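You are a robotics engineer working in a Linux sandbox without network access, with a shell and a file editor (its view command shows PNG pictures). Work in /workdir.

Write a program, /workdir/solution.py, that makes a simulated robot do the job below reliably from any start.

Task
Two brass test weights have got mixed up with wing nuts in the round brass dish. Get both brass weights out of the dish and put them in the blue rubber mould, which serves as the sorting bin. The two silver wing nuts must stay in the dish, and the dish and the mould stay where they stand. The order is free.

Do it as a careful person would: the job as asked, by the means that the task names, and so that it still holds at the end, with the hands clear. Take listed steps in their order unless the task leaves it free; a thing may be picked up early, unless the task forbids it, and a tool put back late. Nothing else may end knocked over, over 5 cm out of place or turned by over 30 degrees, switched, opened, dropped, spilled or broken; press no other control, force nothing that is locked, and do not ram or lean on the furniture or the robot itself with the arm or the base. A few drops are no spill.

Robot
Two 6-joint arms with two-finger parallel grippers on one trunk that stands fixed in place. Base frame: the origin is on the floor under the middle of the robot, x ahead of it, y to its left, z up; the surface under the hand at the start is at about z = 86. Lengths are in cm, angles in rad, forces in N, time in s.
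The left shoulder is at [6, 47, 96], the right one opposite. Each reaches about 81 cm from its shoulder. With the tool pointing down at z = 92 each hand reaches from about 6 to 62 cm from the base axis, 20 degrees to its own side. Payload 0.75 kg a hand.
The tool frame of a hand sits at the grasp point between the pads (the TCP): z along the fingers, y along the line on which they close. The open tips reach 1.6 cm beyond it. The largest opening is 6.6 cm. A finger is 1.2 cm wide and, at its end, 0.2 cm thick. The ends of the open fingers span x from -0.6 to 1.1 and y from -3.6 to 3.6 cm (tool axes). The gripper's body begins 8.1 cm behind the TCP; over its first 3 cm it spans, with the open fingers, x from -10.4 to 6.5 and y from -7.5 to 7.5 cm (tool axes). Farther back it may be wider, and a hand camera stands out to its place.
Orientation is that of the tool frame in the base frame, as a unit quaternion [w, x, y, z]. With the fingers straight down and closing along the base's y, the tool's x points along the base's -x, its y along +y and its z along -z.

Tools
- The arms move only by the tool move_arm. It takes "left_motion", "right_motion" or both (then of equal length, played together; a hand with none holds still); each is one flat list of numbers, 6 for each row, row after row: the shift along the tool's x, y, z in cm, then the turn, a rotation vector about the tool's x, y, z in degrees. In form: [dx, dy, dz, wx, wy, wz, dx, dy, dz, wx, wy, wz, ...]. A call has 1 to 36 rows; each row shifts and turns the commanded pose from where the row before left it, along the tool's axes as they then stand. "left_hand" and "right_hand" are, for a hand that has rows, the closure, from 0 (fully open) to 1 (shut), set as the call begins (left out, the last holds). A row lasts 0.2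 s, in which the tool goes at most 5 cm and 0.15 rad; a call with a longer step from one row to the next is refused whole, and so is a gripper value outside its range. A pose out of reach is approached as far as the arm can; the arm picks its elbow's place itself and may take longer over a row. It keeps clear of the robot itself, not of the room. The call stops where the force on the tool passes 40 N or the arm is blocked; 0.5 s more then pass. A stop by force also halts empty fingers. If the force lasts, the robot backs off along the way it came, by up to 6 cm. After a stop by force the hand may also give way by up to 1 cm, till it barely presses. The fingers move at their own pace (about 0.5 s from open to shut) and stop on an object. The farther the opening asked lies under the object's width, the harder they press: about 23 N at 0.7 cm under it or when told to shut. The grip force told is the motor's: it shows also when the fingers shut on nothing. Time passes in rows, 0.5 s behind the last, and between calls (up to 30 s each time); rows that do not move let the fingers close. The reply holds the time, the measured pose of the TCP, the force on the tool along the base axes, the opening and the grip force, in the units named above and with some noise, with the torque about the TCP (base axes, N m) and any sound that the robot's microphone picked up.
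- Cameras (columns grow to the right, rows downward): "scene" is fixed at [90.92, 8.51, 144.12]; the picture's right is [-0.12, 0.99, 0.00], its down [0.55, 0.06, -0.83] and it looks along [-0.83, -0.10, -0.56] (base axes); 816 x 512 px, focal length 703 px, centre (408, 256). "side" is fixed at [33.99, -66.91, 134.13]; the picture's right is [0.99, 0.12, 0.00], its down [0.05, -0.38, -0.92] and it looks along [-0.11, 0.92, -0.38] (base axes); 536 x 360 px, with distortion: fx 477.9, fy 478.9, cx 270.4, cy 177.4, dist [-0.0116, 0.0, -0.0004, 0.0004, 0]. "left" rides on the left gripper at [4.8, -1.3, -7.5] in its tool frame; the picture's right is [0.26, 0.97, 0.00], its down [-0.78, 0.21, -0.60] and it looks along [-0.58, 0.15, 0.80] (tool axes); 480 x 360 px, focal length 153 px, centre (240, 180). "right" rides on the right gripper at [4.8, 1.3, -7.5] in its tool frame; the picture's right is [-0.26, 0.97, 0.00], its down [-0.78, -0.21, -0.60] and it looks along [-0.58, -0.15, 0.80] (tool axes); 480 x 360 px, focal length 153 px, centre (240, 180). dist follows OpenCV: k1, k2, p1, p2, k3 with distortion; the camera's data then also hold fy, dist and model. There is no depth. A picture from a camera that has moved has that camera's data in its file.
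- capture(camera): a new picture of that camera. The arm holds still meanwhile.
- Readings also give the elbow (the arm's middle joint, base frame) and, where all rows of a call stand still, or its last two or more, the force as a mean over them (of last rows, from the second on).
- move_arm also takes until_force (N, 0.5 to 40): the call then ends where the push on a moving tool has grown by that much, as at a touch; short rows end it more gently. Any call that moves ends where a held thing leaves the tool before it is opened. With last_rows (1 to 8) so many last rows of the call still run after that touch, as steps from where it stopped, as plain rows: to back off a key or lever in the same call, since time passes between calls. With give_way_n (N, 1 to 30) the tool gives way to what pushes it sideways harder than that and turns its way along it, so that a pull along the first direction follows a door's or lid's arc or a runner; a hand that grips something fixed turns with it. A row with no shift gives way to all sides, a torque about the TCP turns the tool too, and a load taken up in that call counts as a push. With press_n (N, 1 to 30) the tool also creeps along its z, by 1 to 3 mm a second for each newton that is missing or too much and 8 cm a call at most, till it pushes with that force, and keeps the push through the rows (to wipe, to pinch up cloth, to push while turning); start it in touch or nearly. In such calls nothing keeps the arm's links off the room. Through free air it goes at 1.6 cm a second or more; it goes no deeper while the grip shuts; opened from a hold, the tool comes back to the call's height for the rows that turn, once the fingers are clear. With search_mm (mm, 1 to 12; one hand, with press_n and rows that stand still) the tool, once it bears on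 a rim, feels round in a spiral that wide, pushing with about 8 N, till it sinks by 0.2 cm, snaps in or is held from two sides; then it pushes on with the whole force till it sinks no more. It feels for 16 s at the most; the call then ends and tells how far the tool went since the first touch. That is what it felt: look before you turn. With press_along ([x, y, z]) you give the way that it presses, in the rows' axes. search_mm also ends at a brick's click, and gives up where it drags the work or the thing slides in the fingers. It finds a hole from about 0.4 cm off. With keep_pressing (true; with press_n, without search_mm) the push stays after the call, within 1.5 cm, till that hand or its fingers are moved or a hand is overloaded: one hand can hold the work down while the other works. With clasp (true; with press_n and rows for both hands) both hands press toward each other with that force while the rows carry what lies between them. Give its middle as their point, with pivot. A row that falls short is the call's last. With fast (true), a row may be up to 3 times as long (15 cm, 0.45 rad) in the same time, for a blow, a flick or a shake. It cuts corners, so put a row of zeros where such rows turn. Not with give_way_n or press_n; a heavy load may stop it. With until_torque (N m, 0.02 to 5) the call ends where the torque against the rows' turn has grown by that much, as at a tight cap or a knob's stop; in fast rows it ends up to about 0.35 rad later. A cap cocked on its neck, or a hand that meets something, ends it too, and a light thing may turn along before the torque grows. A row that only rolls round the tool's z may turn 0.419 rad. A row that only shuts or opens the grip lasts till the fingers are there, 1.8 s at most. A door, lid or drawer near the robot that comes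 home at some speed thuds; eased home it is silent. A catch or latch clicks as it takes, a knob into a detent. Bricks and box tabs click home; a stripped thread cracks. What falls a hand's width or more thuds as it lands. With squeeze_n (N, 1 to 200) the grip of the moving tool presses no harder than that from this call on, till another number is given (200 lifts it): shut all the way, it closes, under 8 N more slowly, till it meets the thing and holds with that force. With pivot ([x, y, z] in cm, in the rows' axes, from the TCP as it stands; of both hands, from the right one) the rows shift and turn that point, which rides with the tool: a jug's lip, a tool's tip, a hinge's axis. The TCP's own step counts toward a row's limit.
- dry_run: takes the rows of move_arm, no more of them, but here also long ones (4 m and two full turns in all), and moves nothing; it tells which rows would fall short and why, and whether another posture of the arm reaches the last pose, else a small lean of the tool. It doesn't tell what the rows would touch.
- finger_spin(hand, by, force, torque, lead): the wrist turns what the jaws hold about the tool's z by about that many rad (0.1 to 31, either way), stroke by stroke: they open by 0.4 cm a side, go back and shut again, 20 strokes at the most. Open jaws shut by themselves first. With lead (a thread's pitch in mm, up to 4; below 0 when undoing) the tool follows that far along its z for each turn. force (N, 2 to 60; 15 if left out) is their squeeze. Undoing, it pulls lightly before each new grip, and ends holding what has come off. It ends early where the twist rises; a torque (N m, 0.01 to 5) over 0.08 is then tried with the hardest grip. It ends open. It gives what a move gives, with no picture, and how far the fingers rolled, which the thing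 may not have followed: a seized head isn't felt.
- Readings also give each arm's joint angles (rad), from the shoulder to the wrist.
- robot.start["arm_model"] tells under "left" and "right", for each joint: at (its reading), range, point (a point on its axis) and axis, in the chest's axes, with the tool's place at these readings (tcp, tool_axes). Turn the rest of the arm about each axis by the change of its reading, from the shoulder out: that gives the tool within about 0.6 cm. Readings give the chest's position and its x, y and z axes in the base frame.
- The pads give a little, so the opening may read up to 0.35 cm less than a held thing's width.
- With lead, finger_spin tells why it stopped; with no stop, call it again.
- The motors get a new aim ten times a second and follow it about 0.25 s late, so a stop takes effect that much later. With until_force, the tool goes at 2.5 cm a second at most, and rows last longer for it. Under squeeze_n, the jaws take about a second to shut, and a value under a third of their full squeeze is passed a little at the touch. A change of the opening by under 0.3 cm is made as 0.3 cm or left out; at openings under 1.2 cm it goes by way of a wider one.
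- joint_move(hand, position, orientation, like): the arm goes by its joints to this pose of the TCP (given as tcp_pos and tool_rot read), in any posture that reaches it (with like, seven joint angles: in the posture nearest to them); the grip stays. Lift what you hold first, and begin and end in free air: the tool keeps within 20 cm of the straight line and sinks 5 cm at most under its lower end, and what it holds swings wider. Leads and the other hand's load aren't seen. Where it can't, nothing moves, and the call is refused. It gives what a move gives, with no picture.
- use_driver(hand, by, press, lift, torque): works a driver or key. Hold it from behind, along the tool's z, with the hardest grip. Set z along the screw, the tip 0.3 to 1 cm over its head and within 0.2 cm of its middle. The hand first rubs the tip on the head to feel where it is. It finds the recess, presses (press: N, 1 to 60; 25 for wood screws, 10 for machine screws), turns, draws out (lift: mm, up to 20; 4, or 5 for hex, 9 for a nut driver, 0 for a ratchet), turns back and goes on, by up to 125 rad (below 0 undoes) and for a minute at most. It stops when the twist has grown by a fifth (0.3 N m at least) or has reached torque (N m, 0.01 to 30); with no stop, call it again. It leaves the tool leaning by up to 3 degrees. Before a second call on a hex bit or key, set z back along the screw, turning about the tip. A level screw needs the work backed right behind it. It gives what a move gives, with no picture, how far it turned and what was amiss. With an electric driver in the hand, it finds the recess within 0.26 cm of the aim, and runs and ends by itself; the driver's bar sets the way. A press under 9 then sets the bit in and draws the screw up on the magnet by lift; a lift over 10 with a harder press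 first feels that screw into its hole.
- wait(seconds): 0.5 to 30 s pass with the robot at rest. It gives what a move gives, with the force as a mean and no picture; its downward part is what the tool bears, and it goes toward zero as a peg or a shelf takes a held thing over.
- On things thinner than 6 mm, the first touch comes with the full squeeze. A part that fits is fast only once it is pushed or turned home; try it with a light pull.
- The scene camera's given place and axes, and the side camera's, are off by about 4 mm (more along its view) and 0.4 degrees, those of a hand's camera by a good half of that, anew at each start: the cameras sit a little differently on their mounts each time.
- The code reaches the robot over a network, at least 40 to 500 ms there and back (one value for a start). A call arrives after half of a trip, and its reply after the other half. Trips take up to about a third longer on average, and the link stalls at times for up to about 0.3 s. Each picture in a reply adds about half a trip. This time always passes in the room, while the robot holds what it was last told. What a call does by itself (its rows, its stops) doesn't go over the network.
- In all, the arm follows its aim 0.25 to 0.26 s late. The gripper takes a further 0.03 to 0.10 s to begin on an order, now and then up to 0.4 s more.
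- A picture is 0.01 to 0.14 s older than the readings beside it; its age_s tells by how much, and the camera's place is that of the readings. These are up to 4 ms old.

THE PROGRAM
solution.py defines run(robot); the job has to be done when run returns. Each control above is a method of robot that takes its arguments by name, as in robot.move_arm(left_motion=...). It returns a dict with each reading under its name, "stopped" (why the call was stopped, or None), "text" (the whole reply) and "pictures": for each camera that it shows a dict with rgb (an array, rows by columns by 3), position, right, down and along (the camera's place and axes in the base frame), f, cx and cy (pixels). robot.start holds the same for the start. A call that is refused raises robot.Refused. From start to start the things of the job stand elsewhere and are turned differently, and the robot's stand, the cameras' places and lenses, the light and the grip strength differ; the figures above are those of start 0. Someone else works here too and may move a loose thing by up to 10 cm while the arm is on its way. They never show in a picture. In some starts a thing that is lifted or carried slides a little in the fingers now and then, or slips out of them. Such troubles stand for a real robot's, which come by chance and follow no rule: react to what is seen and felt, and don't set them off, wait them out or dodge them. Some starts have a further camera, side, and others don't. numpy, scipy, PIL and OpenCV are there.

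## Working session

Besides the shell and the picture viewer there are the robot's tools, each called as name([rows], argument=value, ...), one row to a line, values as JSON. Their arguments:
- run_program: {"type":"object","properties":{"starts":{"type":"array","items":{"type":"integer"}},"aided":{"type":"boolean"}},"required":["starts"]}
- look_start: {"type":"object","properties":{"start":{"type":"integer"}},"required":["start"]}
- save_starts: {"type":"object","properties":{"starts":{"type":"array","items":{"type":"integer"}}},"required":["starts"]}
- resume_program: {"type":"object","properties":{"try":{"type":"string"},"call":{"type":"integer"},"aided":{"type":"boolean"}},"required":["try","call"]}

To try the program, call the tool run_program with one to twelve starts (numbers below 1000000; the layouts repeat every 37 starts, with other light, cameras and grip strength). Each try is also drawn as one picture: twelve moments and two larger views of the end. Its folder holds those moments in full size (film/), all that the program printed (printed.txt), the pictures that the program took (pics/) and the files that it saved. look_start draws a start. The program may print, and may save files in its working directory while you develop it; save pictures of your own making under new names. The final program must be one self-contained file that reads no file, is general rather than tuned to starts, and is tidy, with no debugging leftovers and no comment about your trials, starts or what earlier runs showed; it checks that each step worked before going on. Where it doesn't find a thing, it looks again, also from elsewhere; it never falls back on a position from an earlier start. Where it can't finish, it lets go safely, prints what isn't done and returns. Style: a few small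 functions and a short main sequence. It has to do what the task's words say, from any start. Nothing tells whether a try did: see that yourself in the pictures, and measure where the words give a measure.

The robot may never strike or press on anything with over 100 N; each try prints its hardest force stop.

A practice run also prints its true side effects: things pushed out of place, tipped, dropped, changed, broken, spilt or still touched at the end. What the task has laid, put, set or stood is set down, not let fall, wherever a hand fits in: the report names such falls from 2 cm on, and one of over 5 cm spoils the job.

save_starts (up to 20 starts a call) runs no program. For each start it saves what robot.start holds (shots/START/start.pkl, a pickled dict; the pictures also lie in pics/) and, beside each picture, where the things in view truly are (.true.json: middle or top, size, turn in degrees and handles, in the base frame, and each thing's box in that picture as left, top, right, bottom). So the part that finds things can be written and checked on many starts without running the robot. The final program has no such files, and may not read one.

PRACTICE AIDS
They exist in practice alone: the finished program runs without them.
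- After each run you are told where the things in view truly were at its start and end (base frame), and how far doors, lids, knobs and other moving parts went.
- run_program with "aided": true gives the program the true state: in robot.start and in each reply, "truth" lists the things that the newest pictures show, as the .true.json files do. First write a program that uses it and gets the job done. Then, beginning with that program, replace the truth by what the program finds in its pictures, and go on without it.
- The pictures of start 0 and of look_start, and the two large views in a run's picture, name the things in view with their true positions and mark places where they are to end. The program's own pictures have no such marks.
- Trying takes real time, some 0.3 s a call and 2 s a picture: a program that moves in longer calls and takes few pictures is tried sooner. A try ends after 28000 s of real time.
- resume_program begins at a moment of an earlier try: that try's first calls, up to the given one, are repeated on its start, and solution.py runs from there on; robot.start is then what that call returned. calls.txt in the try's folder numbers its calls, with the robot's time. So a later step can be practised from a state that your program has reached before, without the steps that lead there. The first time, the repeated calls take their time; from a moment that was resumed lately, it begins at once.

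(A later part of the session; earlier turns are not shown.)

```bash
cd /workdir; sed -n 800,1200p dev/main.py
```

```text
    return (scene.risk(arm, pos, rot, span + play, weight, scene.vessels[Mould].middle if spot is None else spot)
            + 0.2 * yaw ** 2 + (pitch / 0.6) ** 2 - 2 * (play - 1.2) + 1.5 * drop + 8 * np.maximum(drop - 1.2, 0) ** 2
            + (np.minimum(lean, abs(lean - np.pi / 2) + 0.1) / 0.2) ** 2 + np.maximum(crowding, 0) ** 2)


def trip_cost(scene, arm, weight, spot, trips):
    """The cost of each grasp together with its set-down. A lying weight is best taken across, else by its ends."""
    grasps, set_downs = np.hsplit(trips, [len(GRASP)])
    yaw, pitch, play, depth, across = grasps.T
    pos, rot, span = grasp_pose(arm, weight, grasps)
    endwise = (rot[..., 1] @ weight.axis) ** 2
    cost = (scene.risk(arm, pos, rot, span + play, weight) + 0.2 * yaw ** 2 + (pitch / 0.6) ** 2 + 2 * (1.7 - play) ** 2
            + 8 * np.maximum(1.4 - depth, 0) ** 2 + 5 * (across - 0.4) ** 2 + 40 * endwise * (1 - endwise) + 3 * endwise)
    for middle, facing in scene.failed_grasps:
        cost += 5 * (apart(middle, weight.middle) < 2) * np.exp(-((rot - facing) ** 2).sum((1, 2)) / 0.3)
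    scene.info1 = scene.info  # DBG
    return cost + set_down_cost(scene, arm, weight.in_hand(pos, rot), span, spot, set_downs)


def plan_trip(scene, arm, weight, spot, near=None):
    cost, trip = optimise(lambda trips: trip_cost(scene, arm, weight, spot, trips), GRASP + SET_DOWN, near)
    if cost < 60: dbg(f"    trip {arm.name} to {spot} cost {cost:.1f}: {np.degrees(trip[:2]).round()} {trip[2:5]} {scene.info1} -> {np.degrees(trip[5:7]).round()} {trip[7:]} {scene.info}")  # DBG
    return cost, trip


def plan_set_down(scene, arm, spot, near=None):
    cost, way = optimise(lambda ways: set_down_cost(scene, arm, arm.holding, arm.width + 0.1, spot, ways), SET_DOWN, near)
    dbg(f"    set down {arm.name} at {spot} cost {cost:.1f}: {np.degrees(way[:2]).round()} {way[2:]} {scene.info}")  # DBG
    return cost, way


def plan_route(scene, arms, weight):
    """The arm, its trip and, where the weight is better taken anew from the bench, the spot for that."""
    routes = [(*plan_trip(scene, arm, weight, None), arm, None) for arm in arms]
    spot = scene.handover_spot(arms) if min(route[0] for route in routes) > 8 else None
    if spot is not None and apart(spot, weight.middle) > 5:
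        standing = Weight(weight.size, spot + SIZES[weight.size][1] / 2 * UP, UP)
        onward = min(plan_trip(scene, arm, standing, None)[0] for arm in arms) + 4
        for arm in arms:
            cost, trip = plan_trip(scene, arm, weight, spot)
            routes.append((cost + onward, trip, arm, spot))
    cost, trip, arm, spot = min(routes, key=lambda route: route[0])
    dbg("    ROUTE", arm.name, spot, [round(float(r[0]), 1) for r in routes])  # DBG
    if cost > HOPELESS:
        raise Setback(f"no arm can bring the {weight.size} weight to the mould")
    return arm, trip, spot


# ---------------------------------------------------------------- the job

class Job:
    def __init__(self, robot):
        self.robot, self.scene = robot, Scene()
        self.arms = [Arm(robot, name) for name in HANDS]
        self.cameras = [name for name in robot.start["pictures"] if name not in HANDS]
        self.clue = None  # where a weight was last seen or held

    def holder(self):
        return next((arm for arm in self.arms if arm.holding), None)

    def nearest_arm(self, point):
        return min(self.arms, key=lambda arm: apart(arm.shoulder, point))

    def take_turn(self, arm):
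        for other in self.arms:
            if other is not arm:
                other.park()

    def fixed_views(self):
        self.take_turn(None)
        return [View(self.robot.capture(camera=name)["pictures"][name]) for name in self.cameras]

    def overlook(self, arm, point, side):
        """Bring the hand's camera to where it looks down on the point, from the given side."""
        self.take_turn(arm)
        if arm.width < FULL_OPENING - 0.5:
            arm.rise(BENCH + 9)
            arm.grip(FULL_OPENING)
        yaw, pitches = arm.bearing(point) + side, np.linspace(0.15, 0.5, 8)
        pos = vec(*point[:2], TALLEST - 1 if self.scene.vessel_at(point) else HIGH - 1) - 4 * heading(yaw)
        rot = tool_rotation(yaw, pitches[arm.stretch(pos, tool_rotation(yaw, pitches)) < EASY_STRETCH].min(initial=0.5))
        arm.travel(pos, rot)
        arm.go(pos, rot, 1.5, 1.0)

    def views_of_bench(self, fixed):
        """The fixed views, then as many from the hands as are asked for."""
        yield from fixed
        for y in () if self.holder() else (0, -14, 14):
            point = WORK_MIDDLE + [0, y, 0]
            self.overlook(self.nearest_arm(point), point, 0)
            yield self.nearest_arm(point).view()

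    def survey(self):
        """Find the dish and the mould, and chart the bench round them."""
        fixed = self.fixed_views()
        for kind in (Dish, Mould):
            anywhere = kind(np.r_[WORK_MIDDLE[:2], kind.turns[0]])
            found = (find_vessel(view, anywhere, WORK_RADIUS)[0] for view in self.views_of_bench(fixed))
            vessel = next(filter(None, found), self.scene.vessels.get(kind))
            if not vessel:
                raise Setback(f"the {kind.name} is not in sight")
            self.scene.update(vessel)
        self.scene.chart_anew(fixed)
        if self.clue is None:
            self.clue = self.scene.vessels[Dish].middle

    def look(self, arm, point, reach):
        """A hand picture, levelled against the vessel next to a point, and that vessel if it is seen within the reach."""
        known = min(self.scene.vessels.values(), key=lambda vessel: vessel.outside(point))
        vessel, view = None, arm.view()
        if view.eye[2] > known.rim + 2.5:
            vessel, view = find_vessel(view, known, reach)
        if vessel:
            self.scene.update(vessel)
            arm.level = view.level
        LOG.append((known.name, {k: v for k, v in view.__dict__.items() if k in ("rgb", "f", "centre", "eye", "axes", "pivot", "level")}, arm.name, arm.pose(), arm.width, [v.pose for v in self.scene.vessels.values()]))  # DBG
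        return view, vessel

    def inspect(self, arm, point, side=0.0):
        """Look for the missing weights at a point. What is seen off to the side is looked at again from above."""
        scene = self.scene
        for _ in range(3):
            expected = scene.vessel_at(point)
            point = expected.middle if expected else point
            dbg(f"  inspect {expected and expected.name} {point} {arm.name} {side} missing {scene.missing()}")  # DBG
            self.overlook(arm, point, side)
            view, vessel = self.look(arm, point, 13)
            if expected and not vessel:
                return
            if expected and apart(vessel.middle, point) > 3:
                point = vessel.middle
                continue
            if expected:
                scene.chart(view)
                if isinstance(vessel, Dish):
                    scene.note_nuts(view)
                scene.recount(view, vessel)
            for weight in scene.strays(view, point, 14)[:1]:
                if expected or apart(weight.middle, point) > 2.5:
                    point = weight.middle
                    break
                scene.weights[weight.size] = weight
            else:
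                return

    def search(self):
        """Look for the missing weights with all cameras; from other sides too, unless there is other work to do first."""
        scene = self.scene
        for side in (0.0, 0.9, -0.9):
            points = sorted((vessel.middle for vessel in scene.vessels.values()), key=lambda point: apart(point, self.clue))
            self.visit(points if scene.vessel_at(self.clue) else [self.clue] + points, side)
            for view in self.fixed_views() if scene.missing() else ():
                for vessel, levelled in [find_vessel(view, known, 3.5) for known in scene.vessels.values()]:
                    if vessel:
                        scene.update(vessel)
                        scene.look_into(levelled, vessel)
                self.visit([weight.middle for weight in scene.strays(view, WORK_MIDDLE, WORK_RADIUS)], side)
            if scene.unsorted():
                break

    def visit(self, points, side):
        for point in points:
            if self.scene.missing():
                self.inspect(self.nearest_arm(point), point, side)

    def follow(self, arm, weight, first):
        """The weight in a new hand picture."""
        scene, inside = self.scene, self.scene.vessel_at(weight.middle)
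        view, vessel = self.look(arm, weight.middle, 3.5)
        if first and vessel and isinstance(inside, Dish):
            scene.note_nuts(view)
        expected = scene.weights[weight.size]
        view = scene.only(view, scene.vessel_at(expected.middle))
        if not first and view.shows(1, expected.hull()).mean() < 0.6:
            dbg("      hidden")  # DBG
            return expected
        seen = track_weight(view, expected, 1.6 if first and not inside else 0.6, 0.1 if vessel else 0.3, 0.02 if weight.upright else 0.1)
        if seen.score < GOOD_MATCH - 0.1 or first and inside and not vessel:
            raise Setback(f"the {weight.size} weight is no longer where it was")
        scene.weights[weight.size] = seen
        return seen

    def pick(self, arm, weight, trip, spot):
        """Come down on a weight in steps, with a look after each, and lift it."""
        self.take_turn(arm)
        self.clue = weight.middle
        arm.travel(*grasp_pose(arm, weight, trip[:len(GRASP)])[:2])
        for height in (HOVER, 3.0, 1.0, 0.0):
            pos, rot, span = grasp_pose(arm, weight, trip[:len(GRASP)])
            if height > 1 and abs(arm.width - span - trip[2]) > 0.3:
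                arm.grip(span + trip[2])
            arm.approach(pos, rot, height)
            weight = self.follow(arm, weight, height == HOVER)
            if height == HOVER:
                trip = plan_trip(self.scene, arm, weight, spot, trip)[1]
        pos, rot, span = grasp_pose(arm, weight, trip[:len(GRASP)])
        opening, miss = arm.width, arm.pose()[0] - pos
        self.scene.failed_grasps.append((weight.middle, rot))
        dbg(f"    miss {miss}")  # DBG
        if apart(miss, np.zeros(2)) > 0.6 or miss[2] > trip[3] - 0.25:
            raise Setback("the fingers did not get round the weight")
        held = weight.in_hand(*arm.pose())
        arm.grip(0)
        dbg(f"    gripped {arm.width} span {span:.2f} held {held.middle} {held.axis}")  # DBG
        if abs(arm.width - span + 0.1) > 0.5:
            arm.grip(opening)
            raise Setback("the grip missed the weight's body")
        del self.scene.weights[weight.size], self.scene.failed_grasps[-1]
        arm.holding = held.moved(vec(0, -held.hull()[:, 1].max() / 2 - held.hull()[:, 1].min() / 2, 0))
        arm.rise(pos[2] + HOVER)

    def check_hold(self, arm, view):
        """See how the weight sits in the fingers."""
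        seen = track_weight(view, arm.holding.moved(*arm.pose()), 0.4, 0.3, 0.15)
        if seen.score > GOOD_MATCH:
            arm.holding = seen.in_hand(*arm.pose())
        dbg(f"    hold {arm.holding.middle} {arm.holding.axis} width {arm.width}")  # DBG

    def put(self, arm, spot):
        """Lower the held weight in steps to a spot on the bench or, for None, into the mould, and let go."""
        scene = self.scene
        self.take_turn(arm)
        cost, way = plan_set_down(scene, arm, spot)
        if spot is None and cost > HOPELESS / 2:
            spot = scene.handover_spot(self.arms)
            cost, way = plan_set_down(scene, arm, spot)
        if cost > HOPELESS:
            raise Setback("there is no place to set the weight down")
        arm.travel(*set_down_pose(scene, arm, arm.holding, spot, way))
        for height in (HOVER, 3.0, 1.0, 0.0):
            arm.approach(*set_down_pose(scene, arm, arm.holding, spot, way), height)
            view, vessel = self.look(arm, scene.vessels[Mould].middle if spot is None else spot, 3.5) if height else (arm.view(), True)
            if spot is None and not vessel and height > 1:
                raise Setback("the mould is no longer where it was")
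            self.check_hold(arm, view)
            if height > 1:
                way = plan_set_down(scene, arm, spot, way)[1]
        weight = arm.holding.moved(*arm.pose())
        fall = weight.hull()[:, 2].min() - scene.floor_at(weight.middle)
        dbg(f"    release at {weight.middle} {weight.axis} fall {fall:.2f}")  # DBG
        if fall > way[3] + 1.0 or spot is None and scene.vessels[Mould].outside(weight.middle) > -1.2:
            raise Setback("the weight did not get down to its place")
        arm.grip(arm.width + 0.1 + way[2])
        arm.rise(arm.pose()[0][2] + HOVER)
        if spot is None:
            scene.weights[weight.size] = weight.moved(-fall * UP)
        self.clue = weight.middle
        self.inspect(arm, weight.middle)

    def sort_weights(self):
        """Carry weights till none is found outside the mould."""
        for _ in range(ATTEMPTS):
            arm, spot = self.holder(), None
            if not arm:
                self.search()
                if not self.scene.unsorted():
                    return
                weight = max(self.scene.unsorted(), key=lambda w: (not self.scene.vessel_at(w.middle), w.score))
                dbg(f"TRIP {weight.size} {weight.middle} {weight.axis}")  # DBG
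                arm, trip, spot = plan_route(self.scene, self.arms, weight)
                self.pick(arm, weight, trip, spot)
            self.put(arm, spot)

    def back_off(self):
        """Lift the hands clear and forget what may have changed."""
        for arm in self.arms:
            if not arm.parked:
                self.clue = arm.pose()[0]
                with suppress(Setback):
                    arm.rise(arm.safe_height(arm.pose()[1]))
        if not self.holder():
            self.scene.weights = {}

    def let_go(self, arm):
        """Stand a weight that can't be brought home on the bench, or else lower it where it is till it rests."""
        with suppress(Setback):
            self.put(arm, self.scene.handover_spot(self.arms))
        if arm.holding:
            pos, rot = arm.pose()
            drop = arm.holding.moved(pos, rot).hull()[:, 2].min() - self.scene.floor_at(pos)
            with suppress(Setback):
                arm.go(pos - drop * UP, rot, 0.5, 0.5)
            arm.grip(arm.width + 1.0)

    def finish(self):
        with suppress(Setback):
            if self.holder():
                self.let_go(self.holder())
        for arm in self.arms:
            with suppress(Setback):
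                arm.park()
        left = self.scene.missing() + [weight.size for weight in self.scene.unsorted()]
        print(f"Not seen in the mould: the {' and the '.join(left)} weight." if left else "Both weights are in the mould.")


def run(robot):
    job = Job(robot)
    for _ in range(ATTEMPTS):
        try:
            job.survey()
            job.sort_weights()
            break
        except (Setback, robot.Refused) as setback:
            print(f"Looking again: {setback}.")
            dbg("SETBACK", setback)  # DBG
            job.back_off()
    job.finish()


_run = run  # DBG
def run(robot):  # DBG
    try: _run(robot)  # DBG
    finally: pickle.dump((LOG, MOVES), open("log.pkl", "wb")); open("dbg.txt", "w").write("\n".join(TEXT) + "\n")  # DBG
```

```bash
cd /workdir; ls runs | tail -30; ls runs/016_start44; grep -v "^      err\|^    at +" runs/016_start44/dbg.txt | cut -c1-190 | head -230
```

```text
011_start10
011_start3
011_start7
012_start7
013_start0
013_start1
013_start10
013_start3
013_start7
014_start16
014_start19
014_start22
014_start24
014_start25
014_start26
014_start29
014_start32
015_start32
016_start12
016_start13
016_start21
016_start27
016_start32
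016_start33
016_start35
016_start39
016_start44
016_start47
016_start6
016_start9
calls.txt
dbg.txt
film
film.png
log.pkl
pics
printed.txt
solution.py
      dish [ 63.41 -20.45] level -0.07 [0.3 0. ] score 0.90
      mould [62.34 -0.35  0.26] level -0.04 [ 0.1 -0.1] score 0.48
      mould [62.71  0.32  0.21] level 0.08 [0.1 0. ] score 0.94
  inspect dish [ 63.41 -20.45  86.4 ] right 0.0 missing ['large', 'small']
      dish [ 63.7 -20.4] level -0.38 [-0.2 -0.6] score 1.07
      weights [1.06, 0.58, 0.83, 0.69] large [ 61.01 -22.37  87.64] [-0. -0.  1.]
      weights [0.83, 0.69] small [ 66.14 -18.58  87.47] [-0. -0.  1.]
TRIP large [ 61.01 -22.37  87.64] [-0. -0.  1.]
    trip right to None cost 23.2: [12. 17.] [1.49 0.62 0.74] gap 0.22 tall 1.9 stretch 56.7 pos [ 61.22 -22.22  90.02] -> [-2. 43.] [ 1.2   1.34 -2.82 -0.06] gap 0.42 tall 0.0 stretch 58.6 p
    handover [43.  0. 86.] cost 0.1 room 9.0 gap 12.9
    trip left to None cost 12.6: [-24.  39.] [1.7  1.05 0.73] gap 1.77 tall 0.0 stretch 49.0 pos [42.89  0.42 89.15] -> [-5. 48.] [ 0.84  1.49 -1.1  -1.51] gap 0.34 tall 0.0 stretch 58.7 pos
    trip right to None cost 12.2: [-20.  35.] [1.7  1.05 0.71] gap 1.77 tall 0.0 stretch 49.9 pos [42.71 -0.18 89.17] -> [-2. 45.] [ 0.93  1.44 -2.33  0.37] gap 0.26 tall 0.0 stretch 58.6 po
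    trip right to [43.  0. 86.] cost 8.4: [12. 11.] [1.33 1.09 0.75] gap 0.30 tall 2.0 stretch 58.6 pos [ 61.35 -22.12  89.51] -> [-0. 14.] [ 1.2   0.33  2.49 -2.16] gap 0.73 tall 0.0 stretc
    ROUTE right None [1302.0, 23.2, 1311.9, 24.6]
      dish [ 63.69 -20.42] level -0.51 [-0.1 -0.8] score 1.09
      track large by [-0.02 -0.03  0.08] axis [-0.01 -0.    1.  ] score 1.03
    trip right to None cost 22.9: [12. 16.] [1.41 0.7  0.71] gap 0.22 tall 2.0 stretch 56.9 pos [ 61.18 -22.26  90.  ] -> [-5. 43.] [ 1.2   1.39 -2.99 -0.17] gap 0.38 tall 0.0 stretch 58.7 p
      dish [ 63.66 -20.43] level -0.56 [ 0.2 -0.9] score 1.07
      track large by [ 0.12  0.06 -0.17] axis [-0.01 -0.01  1.  ] score 0.94
      dish [ 63.61 -20.58] level -0.54 [-0.5 -1.1] score 1.01
      track large by [ 0.16  0.13 -0.15] axis [-0.02 -0.01  1.  ] score 1.05
      dish [ 63.51 -20.6 ] level -0.58 [-0.7 -1.5] score 0.87
      track large by [ 0.19  0.07 -0.14] axis [-0.02 -0.01  1.  ] score 0.90
    miss [-0.11 -0.03  0.15]
    gripped 2.48 span 2.55 held [ 0.8  -0.03  2.3 ] [-0.25  0.   -0.97]
    STOP 57.567249639685144 stopped in row 5 (right hand): the held thing left the tool; the commanded pose is now the measured one [6.2, 2.5, 1.9] 32.4
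SETBACK the weight slipped out
      dish [ 63.34 -20.53] level -0.07 [0.2 0.1] score 0.89
      mould [62.31 -0.37  0.26] level -0.02 [ 0.1 -0.1] score 0.47
      mould [62.71  0.32  0.21] level 0.08 [0.1 0. ] score 0.94
  inspect dish [ 63.34 -20.53  86.4 ] right 0.0 missing ['large', 'small']
      dish [ 63.69 -20.46] level -0.42 [-0.3 -0.7] score 1.08
      weights [1.06, 0.63, 0.89, 0.75] large [ 60.39 -22.12  87.63] [-0.  0.  1.]
      weights [0.89, 0.75] small [ 66.22 -18.59  87.45] [-0. -0.  1.]
TRIP large [ 60.39 -22.12  87.63] [-0.  0.  1.]
    trip right to None cost 23.4: [ 2. 18.] [0.89 0.76 0.75] gap 0.02 tall 0.0 stretch 55.7 pos [ 60.59 -22.02  89.88] -> [-4. 43.] [ 1.2   1.38 -3.   -0.2 ] gap 0.34 tall 0.0 stretch 58.7 p
    handover [43.  0. 86.] cost 0.1 room 9.0 gap 12.9
    trip left to None cost 12.4: [-27.  39.] [1.64 1.04 0.75] gap 1.79 tall 0.0 stretch 49.5 pos [42.92  0.4  89.18] -> [-6. 49.] [ 1.08  1.47 -1.02 -1.54] gap 0.34 tall 0.0 stretch 58.7 pos
    trip right to None cost 12.2: [-19.  34.] [1.7  1.01 0.67] gap 1.79 tall 0.0 stretch 50.1 pos [42.7  -0.19 89.19] -> [-7. 45.] [ 0.9   1.46 -2.45  0.27] gap 0.29 tall 0.0 stretch 58.6 po
    trip right to [43.  0. 86.] cost 9.9: [ 2. 10.] [1.02 1.26 0.75] gap 0.18 tall 2.0 stretch 58.6 pos [ 60.81 -21.91  89.33] -> [ 2. 14.] [1.2  0.33 4.14 0.46] gap 0.73 tall 0.0 stretch 57
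    ROUTE right None [1199.4, 23.4, 1209.2, 26.0]
      dish [ 63.74 -20.39] level -0.48 [ 0.2 -0.8] score 1.08
      track large by [ 0.   -0.03 -0.11] axis [-0. -0.  1.] score 1.07
    trip right to None cost 24.7: [ 3. 19.] [1.   0.69 0.75] gap -0.04 tall 0.0 stretch 55.5 pos [ 60.62 -22.    89.85] -> [-4. 43.] [ 1.13  1.42 -2.88 -0.1 ] gap 0.41 tall 0.0 stretch 58.7 
      dish [ 63.6  -20.56] level -0.52 [-0.2 -1. ] score 1.06
      track large by [ 0.19  0.12 -0.13] axis [-0.01 -0.    1.  ] score 0.92
      dish [ 63.53 -20.59] level -0.51 [-0.4 -1.1] score 0.91
      hidden
      dish [ 63.24 -20.57] level -0.53 [-0.4 -0.7] score 0.76
      hidden
    miss [ 0.34  0.06 -0.03]
    gripped 2.48 span 2.53 held [1.22 0.09 2.  ] [-0.31  0.   -0.95]
    STOP 57.11339077541574 stopped in row 7 (right hand): the held thing left the tool; the commanded pose is now the measured one [11.2, 5.9, 4.5] 67.3
SETBACK the weight slipped out
      dish [ 63.44 -20.46] level -0.05 [ 0.3 -0. ] score 0.91
      mould [62.32 -0.34  0.26] level -0.03 [ 0.1 -0.1] score 0.47
      mould [62.71  0.33  0.21] level 0.08 [0.1 0. ] score 0.94
  inspect dish [ 63.44 -20.46  86.4 ] right 0.0 missing ['large', 'small']
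      dish [ 63.7  -20.36] level -0.39 [ 0.1 -0.4] score 1.06
      weights [1.05, 0.58, 0.89, 0.74] large [ 60.08 -21.35  87.64] [-0. -0.  1.]
      weights [0.89, 0.74] small [ 66.22 -18.52  87.45] [-0. -0.  1.]
TRIP large [ 60.08 -21.35  87.64] [-0. -0.  1.]
    trip right to None cost 22.9: [-10.  14.] [1.19 0.84 0.75] gap 0.10 tall 0.0 stretch 57.4 pos [ 60.42 -21.25  89.78] -> [-6. 43.] [ 1.18  1.46 -3.08 -0.22] gap 0.38 tall 0.0 stretch 58.7
    handover [43.  0. 86.] cost 0.1 room 9.0 gap 12.9
    trip left to None cost 12.2: [12. 38.] [1.7  1.03 0.74] gap 1.80 tall 0.0 stretch 48.3 pos [42.69  0.26 89.19] -> [-8. 49.] [ 1.2   1.46 -1.02 -1.51] gap 0.33 tall 0.0 stretch 58.6 pos [
    trip right to None cost 12.3: [-20.  35.] [1.7  1.03 0.64] gap 1.75 tall 0.0 stretch 49.8 pos [42.65 -0.21 89.15] -> [-3. 45.] [ 0.97  1.45 -2.31  0.35] gap 0.24 tall 0.0 stretch 58.6 po
    trip right to [43.  0. 86.] cost 8.9: [-10.  11.] [1.33 0.86 0.7 ] gap 0.18 tall 0.0 stretch 58.5 pos [ 60.47 -21.24  89.73] -> [-1. 14.] [ 1.2   0.32 -1.89 -3.59] gap 0.72 tall 0.0 stre
    ROUTE right None [1060.1, 22.9, 1069.0, 25.1]
      dish [ 63.64 -20.49] level -0.48 [-0.1 -0.7] score 1.01
      track large by [ 0.11  0.06 -0.11] axis [-0. -0.  1.] score 0.99
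    trip right to None cost 23.3: [-10.  14.] [1.3  0.71 0.74] gap 0.10 tall 0.0 stretch 57.1 pos [ 60.44 -21.34  89.8 ] -> [-9. 43.] [ 1.17  1.35 -3.14 -0.2 ] gap 0.36 tall 0.0 stretch 58.7
      dish [ 63.61 -20.56] level -0.46 [-0.4 -1. ] score 0.97
      track large by [ 0.12  0.05 -0.11] axis [-0.01 -0.    1.  ] score 0.93
      dish [ 63.53 -20.6 ] level -0.45 [-0.2 -2.2] score 0.61
      track large by [ 0.25  0.08 -0.1 ] axis [-0.01 -0.    1.  ] score 0.86
      dish [ 63.46 -20.62] level -0.42 [-0.2 -2.6] score 0.76
      track large by [ 0.11  0.03 -0.07] axis [-0.02 -0.01  1.  ] score 0.85
    miss [0.1  0.02 0.11]
    gripped 2.48 span 2.60 held [ 1.01 -0.    2.19] [-0.24  0.   -0.97]
    STOP 57.66299755557826 stopped in row 7 (right hand): the held thing left the tool; the commanded pose is now the measured one [17.2, 8.2, 5.5] 105.3
SETBACK the weight slipped out
      dish [ 63.4  -20.71] level 0.03 [ 0.2 -0. ] score 0.97
      mould [62.31 -0.37  0.26] level -0.01 [ 0.1 -0.1] score 0.48
      mould [62.71  0.33  0.21] level 0.08 [0.1 0. ] score 0.94
  inspect dish [ 63.4  -20.71  86.4 ] right 0.0 missing ['large', 'small']
      dish [ 63.68 -20.37] level -0.42 [ 0.1 -0.6] score 1.03
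      weights [0.58, 0.45, 0.87, 0.74] small [ 66.24 -18.54  87.45] [-0. -0.  1.]
      weights [0.32, 0.43] large [ 64.35 -16.52  87.7 ] [ 0.99 -0.08 -0.07]
  inspect mould [62.71  0.33 86.5 ] left 0.0 missing ['large']
      mould [62.47  0.14  0.23] level 0.52 [1.6 0. ] score 1.04
      weights [0.07, 0.04] large [58.96 -2.72 87.75] [ 0. -0.  1.]
      weights [0.01, -0.03] large [50.06  3.85 87.25] [-0. -0.  1.]
      dish [ 63.54 -20.43] level -0.04 [ 0.3 -0.1] score 1.09
      mould [62.06 -0.74  0.19] level 0.29 [0.2 0.1] score 0.62
      weights [0.49, 0.52] large [ 59.35 -20.75  87.7 ] [-0.14 -0.99 -0.07]
      weights [0.01, 0.04] large [58.12 -1.93 87.8 ] [ 0.2  -0.98 -0.  ]
      weights [0.2, 0.12] large [ 63.08 -32.47  87.25] [0. 0. 1.]
      dish [ 63.5  -20.76] level 0.10 [0.  0.2] score 0.99
      mould [62.48 -0.32  0.22] level -0.00 [-0.  0.] score 1.06
      weights [0.27, 0.27] large [ 62.46 -18.13  87.7 ] [ 0.94  0.3  -0.14]
      weights [0.0, -0.1] large [57.14  0.28 86.5 ] [0. 0. 1.]
      weights [-0.17, 0.01] large [ 32.27 -21.89  87.3 ] [-0.99  0.12 -0.05]
TRIP small [ 66.06 -18.93  87.45] [-0. -0.  1.]
    trip right to None cost 16.5: [-4. 33.] [1.15 0.79 0.61] gap 0.34 tall 0.0 stretch 56.3 pos [ 65.73 -19.06  89.39] -> [-9. 44.] [ 0.98  1.37 -2.16  0.36] gap 0.23 tall 0.0 stretch 58.6 p
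    handover [43.  0. 86.] cost 0.1 room 9.0 gap 12.6
    trip left to None cost 14.3: [ 5. 39.] [1.65 0.92 0.75] gap 1.52 tall 0.0 stretch 47.3 pos [42.72  0.3  88.9 ] -> [-8. 49.] [ 1.09  1.51 -0.93 -1.67] gap 0.25 tall 0.0 stretch 58.7 pos [
    trip right to None cost 13.0: [17. 35.] [1.63 0.97 0.73] gap 1.47 tall 0.0 stretch 49.6 pos [42.88 -0.3  88.86] -> [-4. 44.] [ 0.87  1.54 -2.16  0.44] gap 0.29 tall 0.0 stretch 58.6 pos 
    trip right to [43.  0. 86.] cost 4.5: [-10.  29.] [1.7 1.5 0.2] gap 0.32 tall 0.0 stretch 57.4 pos [ 65.48 -19.08  88.5 ] -> [ 0. 26.] [ 1.2   0.33 -2.74  0.39] gap 0.73 tall 0.0 stretch
    ROUTE right None [1391.2, 16.5, 1399.9, 21.5]
      dish [ 63.43 -20.69] level -0.37 [-0.8  0.3] score 1.06
      track small by [ 0.16  0.09 -0.12] axis [-0. -0.  1.] score 0.97
    trip right to None cost 19.3: [-20.  31.] [1.26 0.66 0.68] gap 0.12 tall 0.0 stretch 57.4 pos [ 65.89 -18.79  89.44] -> [-3. 42.] [ 1.05  1.4  -2.37  0.25] gap 0.31 tall 0.0 stretch 58.6
      dish [ 63.52 -20.6 ] level -0.35 [-0.4 -0.3] score 1.02
      track small by [ 0.06 -0.06 -0.08] axis [-0. -0.  1.] score 0.91
      dish [ 63.54 -20.58] level -0.32 [-0.2 -0.3] score 1.00
      track small by [-0.07 -0.02  0.13] axis [-0.01 -0.    1.  ] score 1.05
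      track small by [-0.09  0.01  0.07] axis [-0.01 -0.    1.  ] score 1.07
    miss [ 0.13 -0.1  -0.06]
    gripped 2.08 span 2.18 held [0.96 0.11 1.81] [-0.51  0.   -0.86]
    STOP 57.756802790548285 stopped in row 7 (right hand): the held thing left the tool; the commanded pose is now the measured one [4.5, 2.6, 1.9] 163.2
SETBACK the weight slipped out
      dish [ 63.46 -20.42] level -0.02 [ 0.3 -0. ] score 0.97
      mould [62.33 -0.32  0.26] level -0.04 [ 0.2 -0.1] score 0.48
      mould [62.71  0.33  0.21] level 0.08 [0.1 0. ] score 0.94
  inspect dish [ 63.46 -20.42  86.4 ] right 0.0 missing ['large', 'small']
      dish [ 63.88 -20.54] level -0.40 [-0.7 -1.1] score 1.07
      weights [0.56, 0.44, 0.56, 0.75] small [ 63.46 -21.29  87.51] [-0.25 -0.96 -0.08]
      weights [0.28, 0.39] large [ 65.66 -23.55  87.71] [ 0.23 -0.97  0.04]
      weights [-0.05, 0.01] large [ 56.39 -20.38  87.3 ] [-0.78  0.62 -0.01]
  inspect mould [62.71  0.33 86.5 ] left 0.0 missing ['large']
      mould [62.49  0.22  0.23] level 0.66 [2.4 0.2] score 1.03
      weights [0.02, 0.03] large [64.45  0.5  87.8 ] [ 0.99  0.07 -0.09]
      weights [-0.17, -0.11] large [49.65 -3.72 87.3 ] [ 0.74  0.67 -0.02]
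      dish [ 63.48 -20.44] level -0.04 [ 0.3 -0. ] score 1.09
      mould [62.06 -0.74  0.19] level 0.29 [0.2 0.1] score 0.61
      weights [0.5, 0.52] large [ 59.28 -20.78  87.7 ] [-0.14 -0.99 -0.07]
      weights [-0.02, 0.04] large [58.1  -1.91 87.8 ] [ 0.21 -0.98 -0.01]
      weights [0.16, 0.09] large [ 63.08 -32.46  87.25] [0. 0. 1.]
      dish [ 63.41 -20.9 ] level 0.11 [-0.1  0.2] score 1.04
      mould [62.48 -0.32  0.22] level -0.00 [-0.  0.] score 1.06
      weights [0.35, 0.28] large [ 64.99 -20.15  87.63] [-0. -0.  1.]
      weights [0.0, -0.12] large [57.14  0.28 86.5 ] [0. 0. 1.]
      weights [-0.17, -0.03] large [ 32.26 -22.21  87.3 ] [-0.99  0.14 -0.04]
TRIP small [ 62.99 -21.65  87.51] [-0.25 -0.96 -0.08]
    trip right to None cost 32.0: [-34.  18.] [1.14 0.55 0.75] gap 0.18 tall 0.0 stretch 58.7 pos [ 63.1  -22.19  89.01] -> [-8. 42.] [ 0.6   1.68 -2.62 -0.11] gap -0.02 tall 0.0 stretch 58.
    handover [43.  0. 86.] cost 0.1 room 9.0 gap 12.6
    trip left to None cost 13.8: [13. 39.] [1.68 0.94 0.75] gap 1.50 tall 0.0 stretch 47.4 pos [42.68  0.26 88.88] -> [-8. 48.] [ 1.18  1.5  -0.92 -1.69] gap 0.25 tall 0.0 stretch 58.7 pos [
    trip right to None cost 13.4: [-20.  33.] [1.7  0.9  0.75] gap 1.55 tall 0.0 stretch 50.6 pos [42.79 -0.13 88.95] -> [-4. 43.] [ 1.2   1.6  -2.47  0.2 ] gap 0.28 tall 0.0 stretch 58.6 po
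    trip right to [43.  0. 86.] cost 15.0: [-36.  19.] [0.84 0.95 0.75] gap 0.10 tall 0.0 stretch 58.6 pos [ 63.08 -22.2   88.62] -> [ 3. 14.] [ 1.2   0.32 -1.19  3.95] gap 0.72 tall 0.0 str
    ROUTE right None [1379.8, 32.0, 1372.1, 32.4]
      dish [ 63.63 -20.53] level -0.41 [-0.3 -0.7] score 1.01
      track small by [ 0.21  0.09 -0.1 ] axis [-0.27 -0.96 -0.09] score 0.91
    trip right to None cost 32.6: [-39.  21.] [1.05 0.64 0.75] gap 0.13 tall 0.0 stretch 58.7 pos [ 63.41 -21.73  88.84] -> [ 3. 42.] [ 0.64  1.77 -2.31  0.16] gap -0.02 tall 0.0 stretch 58.
      dish [ 63.61 -20.5 ] level -0.39 [-0.1 -0.6] score 1.12
      track small by [-0.5   0.14  0.11] axis [-0.26 -0.96 -0.07] score 0.73
      dish [ 63.6 -20.6] level -0.38 [-0.6 -0.5] score 1.08
      track small by [ 0.31 -0.04  0.1 ] axis [-0.24 -0.97 -0.09] score 0.78
      track small by [-0.47 -0.21 -0.26] axis [-0.25 -0.97 -0.07] score 0.62
    miss [ 0.16  0.08 -0.28]
    gripped 3.12 span 3.30 held [0.63 0.43 0.99] [ 0.02 -1.    0.08]
    set down right at None cost 17.4: [-4. 42.] [ 0.6   1.7  -2.44  0.08] gap -0.10 tall 0.0 stretch 58.7 pos [59.74 -0.22 90.52]
      mould [62.38 -0.47  0.2 ] level -0.20 [-0.3 -0.9] score 1.01
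      track small by [0.45 0.24 0.14] axis [-0.62  0.78  0.06] score 0.85
    hold [0.16 0.46 1.22] [-0.01  1.   -0.09] width 3.12
    set down right at None cost 20.0: [-14.  42.] [ 0.6   1.71 -2.99  1.16] gap -0.23 tall 0.0 stretch 58.7 pos [59.31 -0.65 90.39]
      mould [62.48 -0.48  0.21] level -0.13 [-1.2  1.2] score 0.91
      track small by [ 0.09  0.09 -0.11] axis [ 0.52 -0.85 -0.12] score 0.88
    hold [0.14 0.5  1.38] [-0.   -0.99  0.16] width 3.12
    set down right at None cost 16.9: [-6. 41.] [ 0.6   1.63 -1.91  0.42] gap -0.10 tall 0.0 stretch 58.4 pos [59.72 -0.37 90.47]
      mould [62.61 -0.45  0.2 ] level -0.19 [-1.4  0.4] score 0.81
      track small by [-0.21 -0.17 -0.07] axis [-0.6   0.8   0.07] score 0.97
    hold [0.39 0.48 1.25] [ 0.    0.99 -0.1 ] width 3.12
      track small by [-0.08 -0.19 -0.2 ] axis [ 0.59 -0.8  -0.09] score 0.81
    hold [0.65 0.37 1.29] [ 0.03 -0.99  0.11] width 3.12
    release at [61.29 -0.72 89.35] [ 0.59 -0.8  -0.09] fall 1.66
  inspect mould [62.61 -0.45 86.5 ] right 0.0 missing ['large']
      mould [62.5  -1.21  0.24] level 0.16 [-2.   0.3] score 1.05
      weights [0.32, 0.35, 0.36, 0.54] small [61.07 -1.25 87.6 ] [ 0.55 -0.83  0.03]
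      weights [-0.21, -0.11, -0.21, -0.15] large [50.24  2.79 87.3 ] [ 0.77  0.63 -0.03]
  inspect mould [62.5  -1.21 86.5 ] right 0.0 missing ['large', 'small']
      mould [62.52 -1.21  0.24] level 0.23 [-2.1  0.4] score 1.10
      weights [0.32, 0.36, 0.36, 0.54] small [61.08 -1.25 87.6 ] [ 0.55 -0.83  0.03]
      weights [-0.14, -0.07, -0.16, -0.06] small [50.07  0.35 87.1 ] [ 0.49 -0.87 -0.01]
  inspect dish [ 63.6 -20.6  86.4] right 0.0 missing ['large', 'small']
      dish [ 63.44 -20.68] level -0.36 [ 0.1 -0.5] score 1.06
      weights [0.29, 0.45, 0.28, 0.41] large [ 59.39 -18.66  87.7 ] [0.08 1.   0.05]
      weights [-0.12, 0.03, -0.14, 0.04] small [ 63.2  -27.94  87.1 ] [-0.5  -0.87  0.01]
      dish [ 63.26 -20.73] level -0.02 [ 0.3 -0.1] score 1.10
      mould [62.02 -1.71  0.25] level 0.32 [0.1 0.1] score 0.62
      weights [0.48, 0.51, 0.38, 0.54] small [ 59.45 -19.74  87.5 ] [-0.99  0.08  0.06]
      weights [0.43, 0.12, 0.51, 0.48] small [61.07 -1.51 87.55] [-0.  0.  1.]
      weights [0.26, 0.16, 0.15, 0.14] large [ 29.93 -28.62  87.25] [-0. -0.  1.]
      dish [ 63.15 -21.11] level 0.11 [-0.   0.2] score 1.02
      mould [62.46 -0.99  0.27] level -0.00 [-0.  0.] score 1.02
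      weights [0.3, 0.3, 0.39, 0.33] small [ 61.14 -18.5   87.45] [-0. -0.  1.]
      weights [-0.09, -0.08, 0.0, -0.08] small [57.12 -0.72 86.5 ] [0. 0. 1.]
      weights [-0.17, -0.03, -0.1, -0.18] large [ 32.25 -22.21  87.3 ] [-0.99  0.14 -0.04]
  inspect mould [62.46 -0.99 86.5 ] right 0.9 missing ['large', 'small']
      mould [62.78 -0.68  0.25] level 0.17 [-1.6 -1.1] score 1.03
      weights [0.11, 0.13, 0.1, 0.08] large [60.97 -1.38 87.78] [-0.78  0.62  0.  ]
      weights [0.3, 0.22, 0.32, 0.29] small [ 69.66 -12.15  87.04] [ 0. -0.  1.]
  inspect dish [ 63.15 -21.11  86.4 ] right 0.9 missing ['large', 'small']
      dish [ 63.39 -20.85] level -0.31 [-1.  0.] score 0.94
      weights [0.66, 0.75, 0.61, 0.76] small [ 59.79 -17.58  87.53] [-0.97  0.22 -0.05]
      weights [0.39, 0.41] large [ 66.3  -23.99  87.71] [0.77 0.63 0.09]
      weights [-0.12, -0.12] large [ 60.76 -27.86  87.3 ] [-0.19  0.98  0.03]
      dish [ 63.26 -20.74] level -0.02 [ 0.3 -0.1] score 1.10
      mould [62.09 -1.57  0.25] level 0.30 [0.2 0. ] score 0.62
      weights [0.38, 0.51] large [ 59.05 -21.03  87.69] [-0.15 -0.99 -0.05]
      weights [0.43, 0.13] large [61.09 -1.04 87.75] [-0. -0.  1.]
      weights [0.16, 0.07] large [ 63.07 -32.78  87.25] [0. 0. 1.]
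      dish [ 63.21 -21.05] level 0.13 [-0.   0.2] score 1.02
      mould [62.48 -0.96  0.27] level 0.00 [-0.  0.] score 1.03
      weights [0.28, 0.21] large [ 62.26 -19.63  87.66] [ 0. -0.  1.]
      weights [-0.08, -0.08] large [60.75  0.88 87.74] [-0. -0.  1.]
      weights [-0.15, -0.05] large [50.93 13.42 87.3 ] [-0.48  0.88  0.03]
TRIP small [ 59.62 -17.79  87.53] [-0.97  0.22 -0.05]
    handover [43.  0. 86.] cost 0.1 room 9.0 gap 12.4
    trip left to None cost 14.7: [12. 39.] [1.69 0.92 0.75] gap 1.52 tall 0.0 stretch 47.3 pos [42.68  0.26 88.9 ] -> [-6. 50.] [ 1.2   1.56 -0.85 -1.71] gap 0.25 tall 0.0 stretch 58.7 pos [
    trip right to None cost 11.4: [18. 33.] [1.7  1.05 0.68] gap 1.36 tall 0.0 stretch 50.1 pos [42.9  -0.27 88.77] -> [-5. 41.] [ 0.93  1.51 -2.33  0.19] gap 0.28 tall 0.0 stretch 58.4 pos 
    trip right to [43.  0. 86.] cost 53.2: [74. 35.] [0.8  0.94 0.57] gap -1.06 tall 0.0 stretch 59.1 pos [ 59.35 -18.3   88.52] -> [ 2. 34.] [1.2  0.33 4.2  4.5 ] gap 0.73 tall 0.0 stretch 
    ROUTE right [43.  0. 86.] [641.7, 70.0, 641.8, 68.6]
      dish [ 63.44 -20.92] level -0.56 [-0.8 -0.5] score 0.97
      track small by [-0.01 -0.23  0.11] axis [-0.99  0.14 -0.07] score 0.78
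    trip right to [43.  0. 86.] cost 54.4: [69. 32.] [0.8  0.82 0.64] gap -1.20 tall 0.0 stretch 58.6 pos [ 59.43 -18.26  88.81] -> [-12.  27.] [1.2  0.33 3.69 3.42] gap 0.73 tall 0.0 stretc
      dish [ 63.39 -20.84] level -0.53 [-0.6 -0.5] score 0.94
      track small by [ 0.15  0.5  -0.13] axis [-0.98  0.17 -0.07] score 0.59
      track small by [0.88 0.4  0.38] axis [ 0.98 -0.18  0.04] score 0.52
      hidden
    miss [-1.34 -0.24 -0.19]
```

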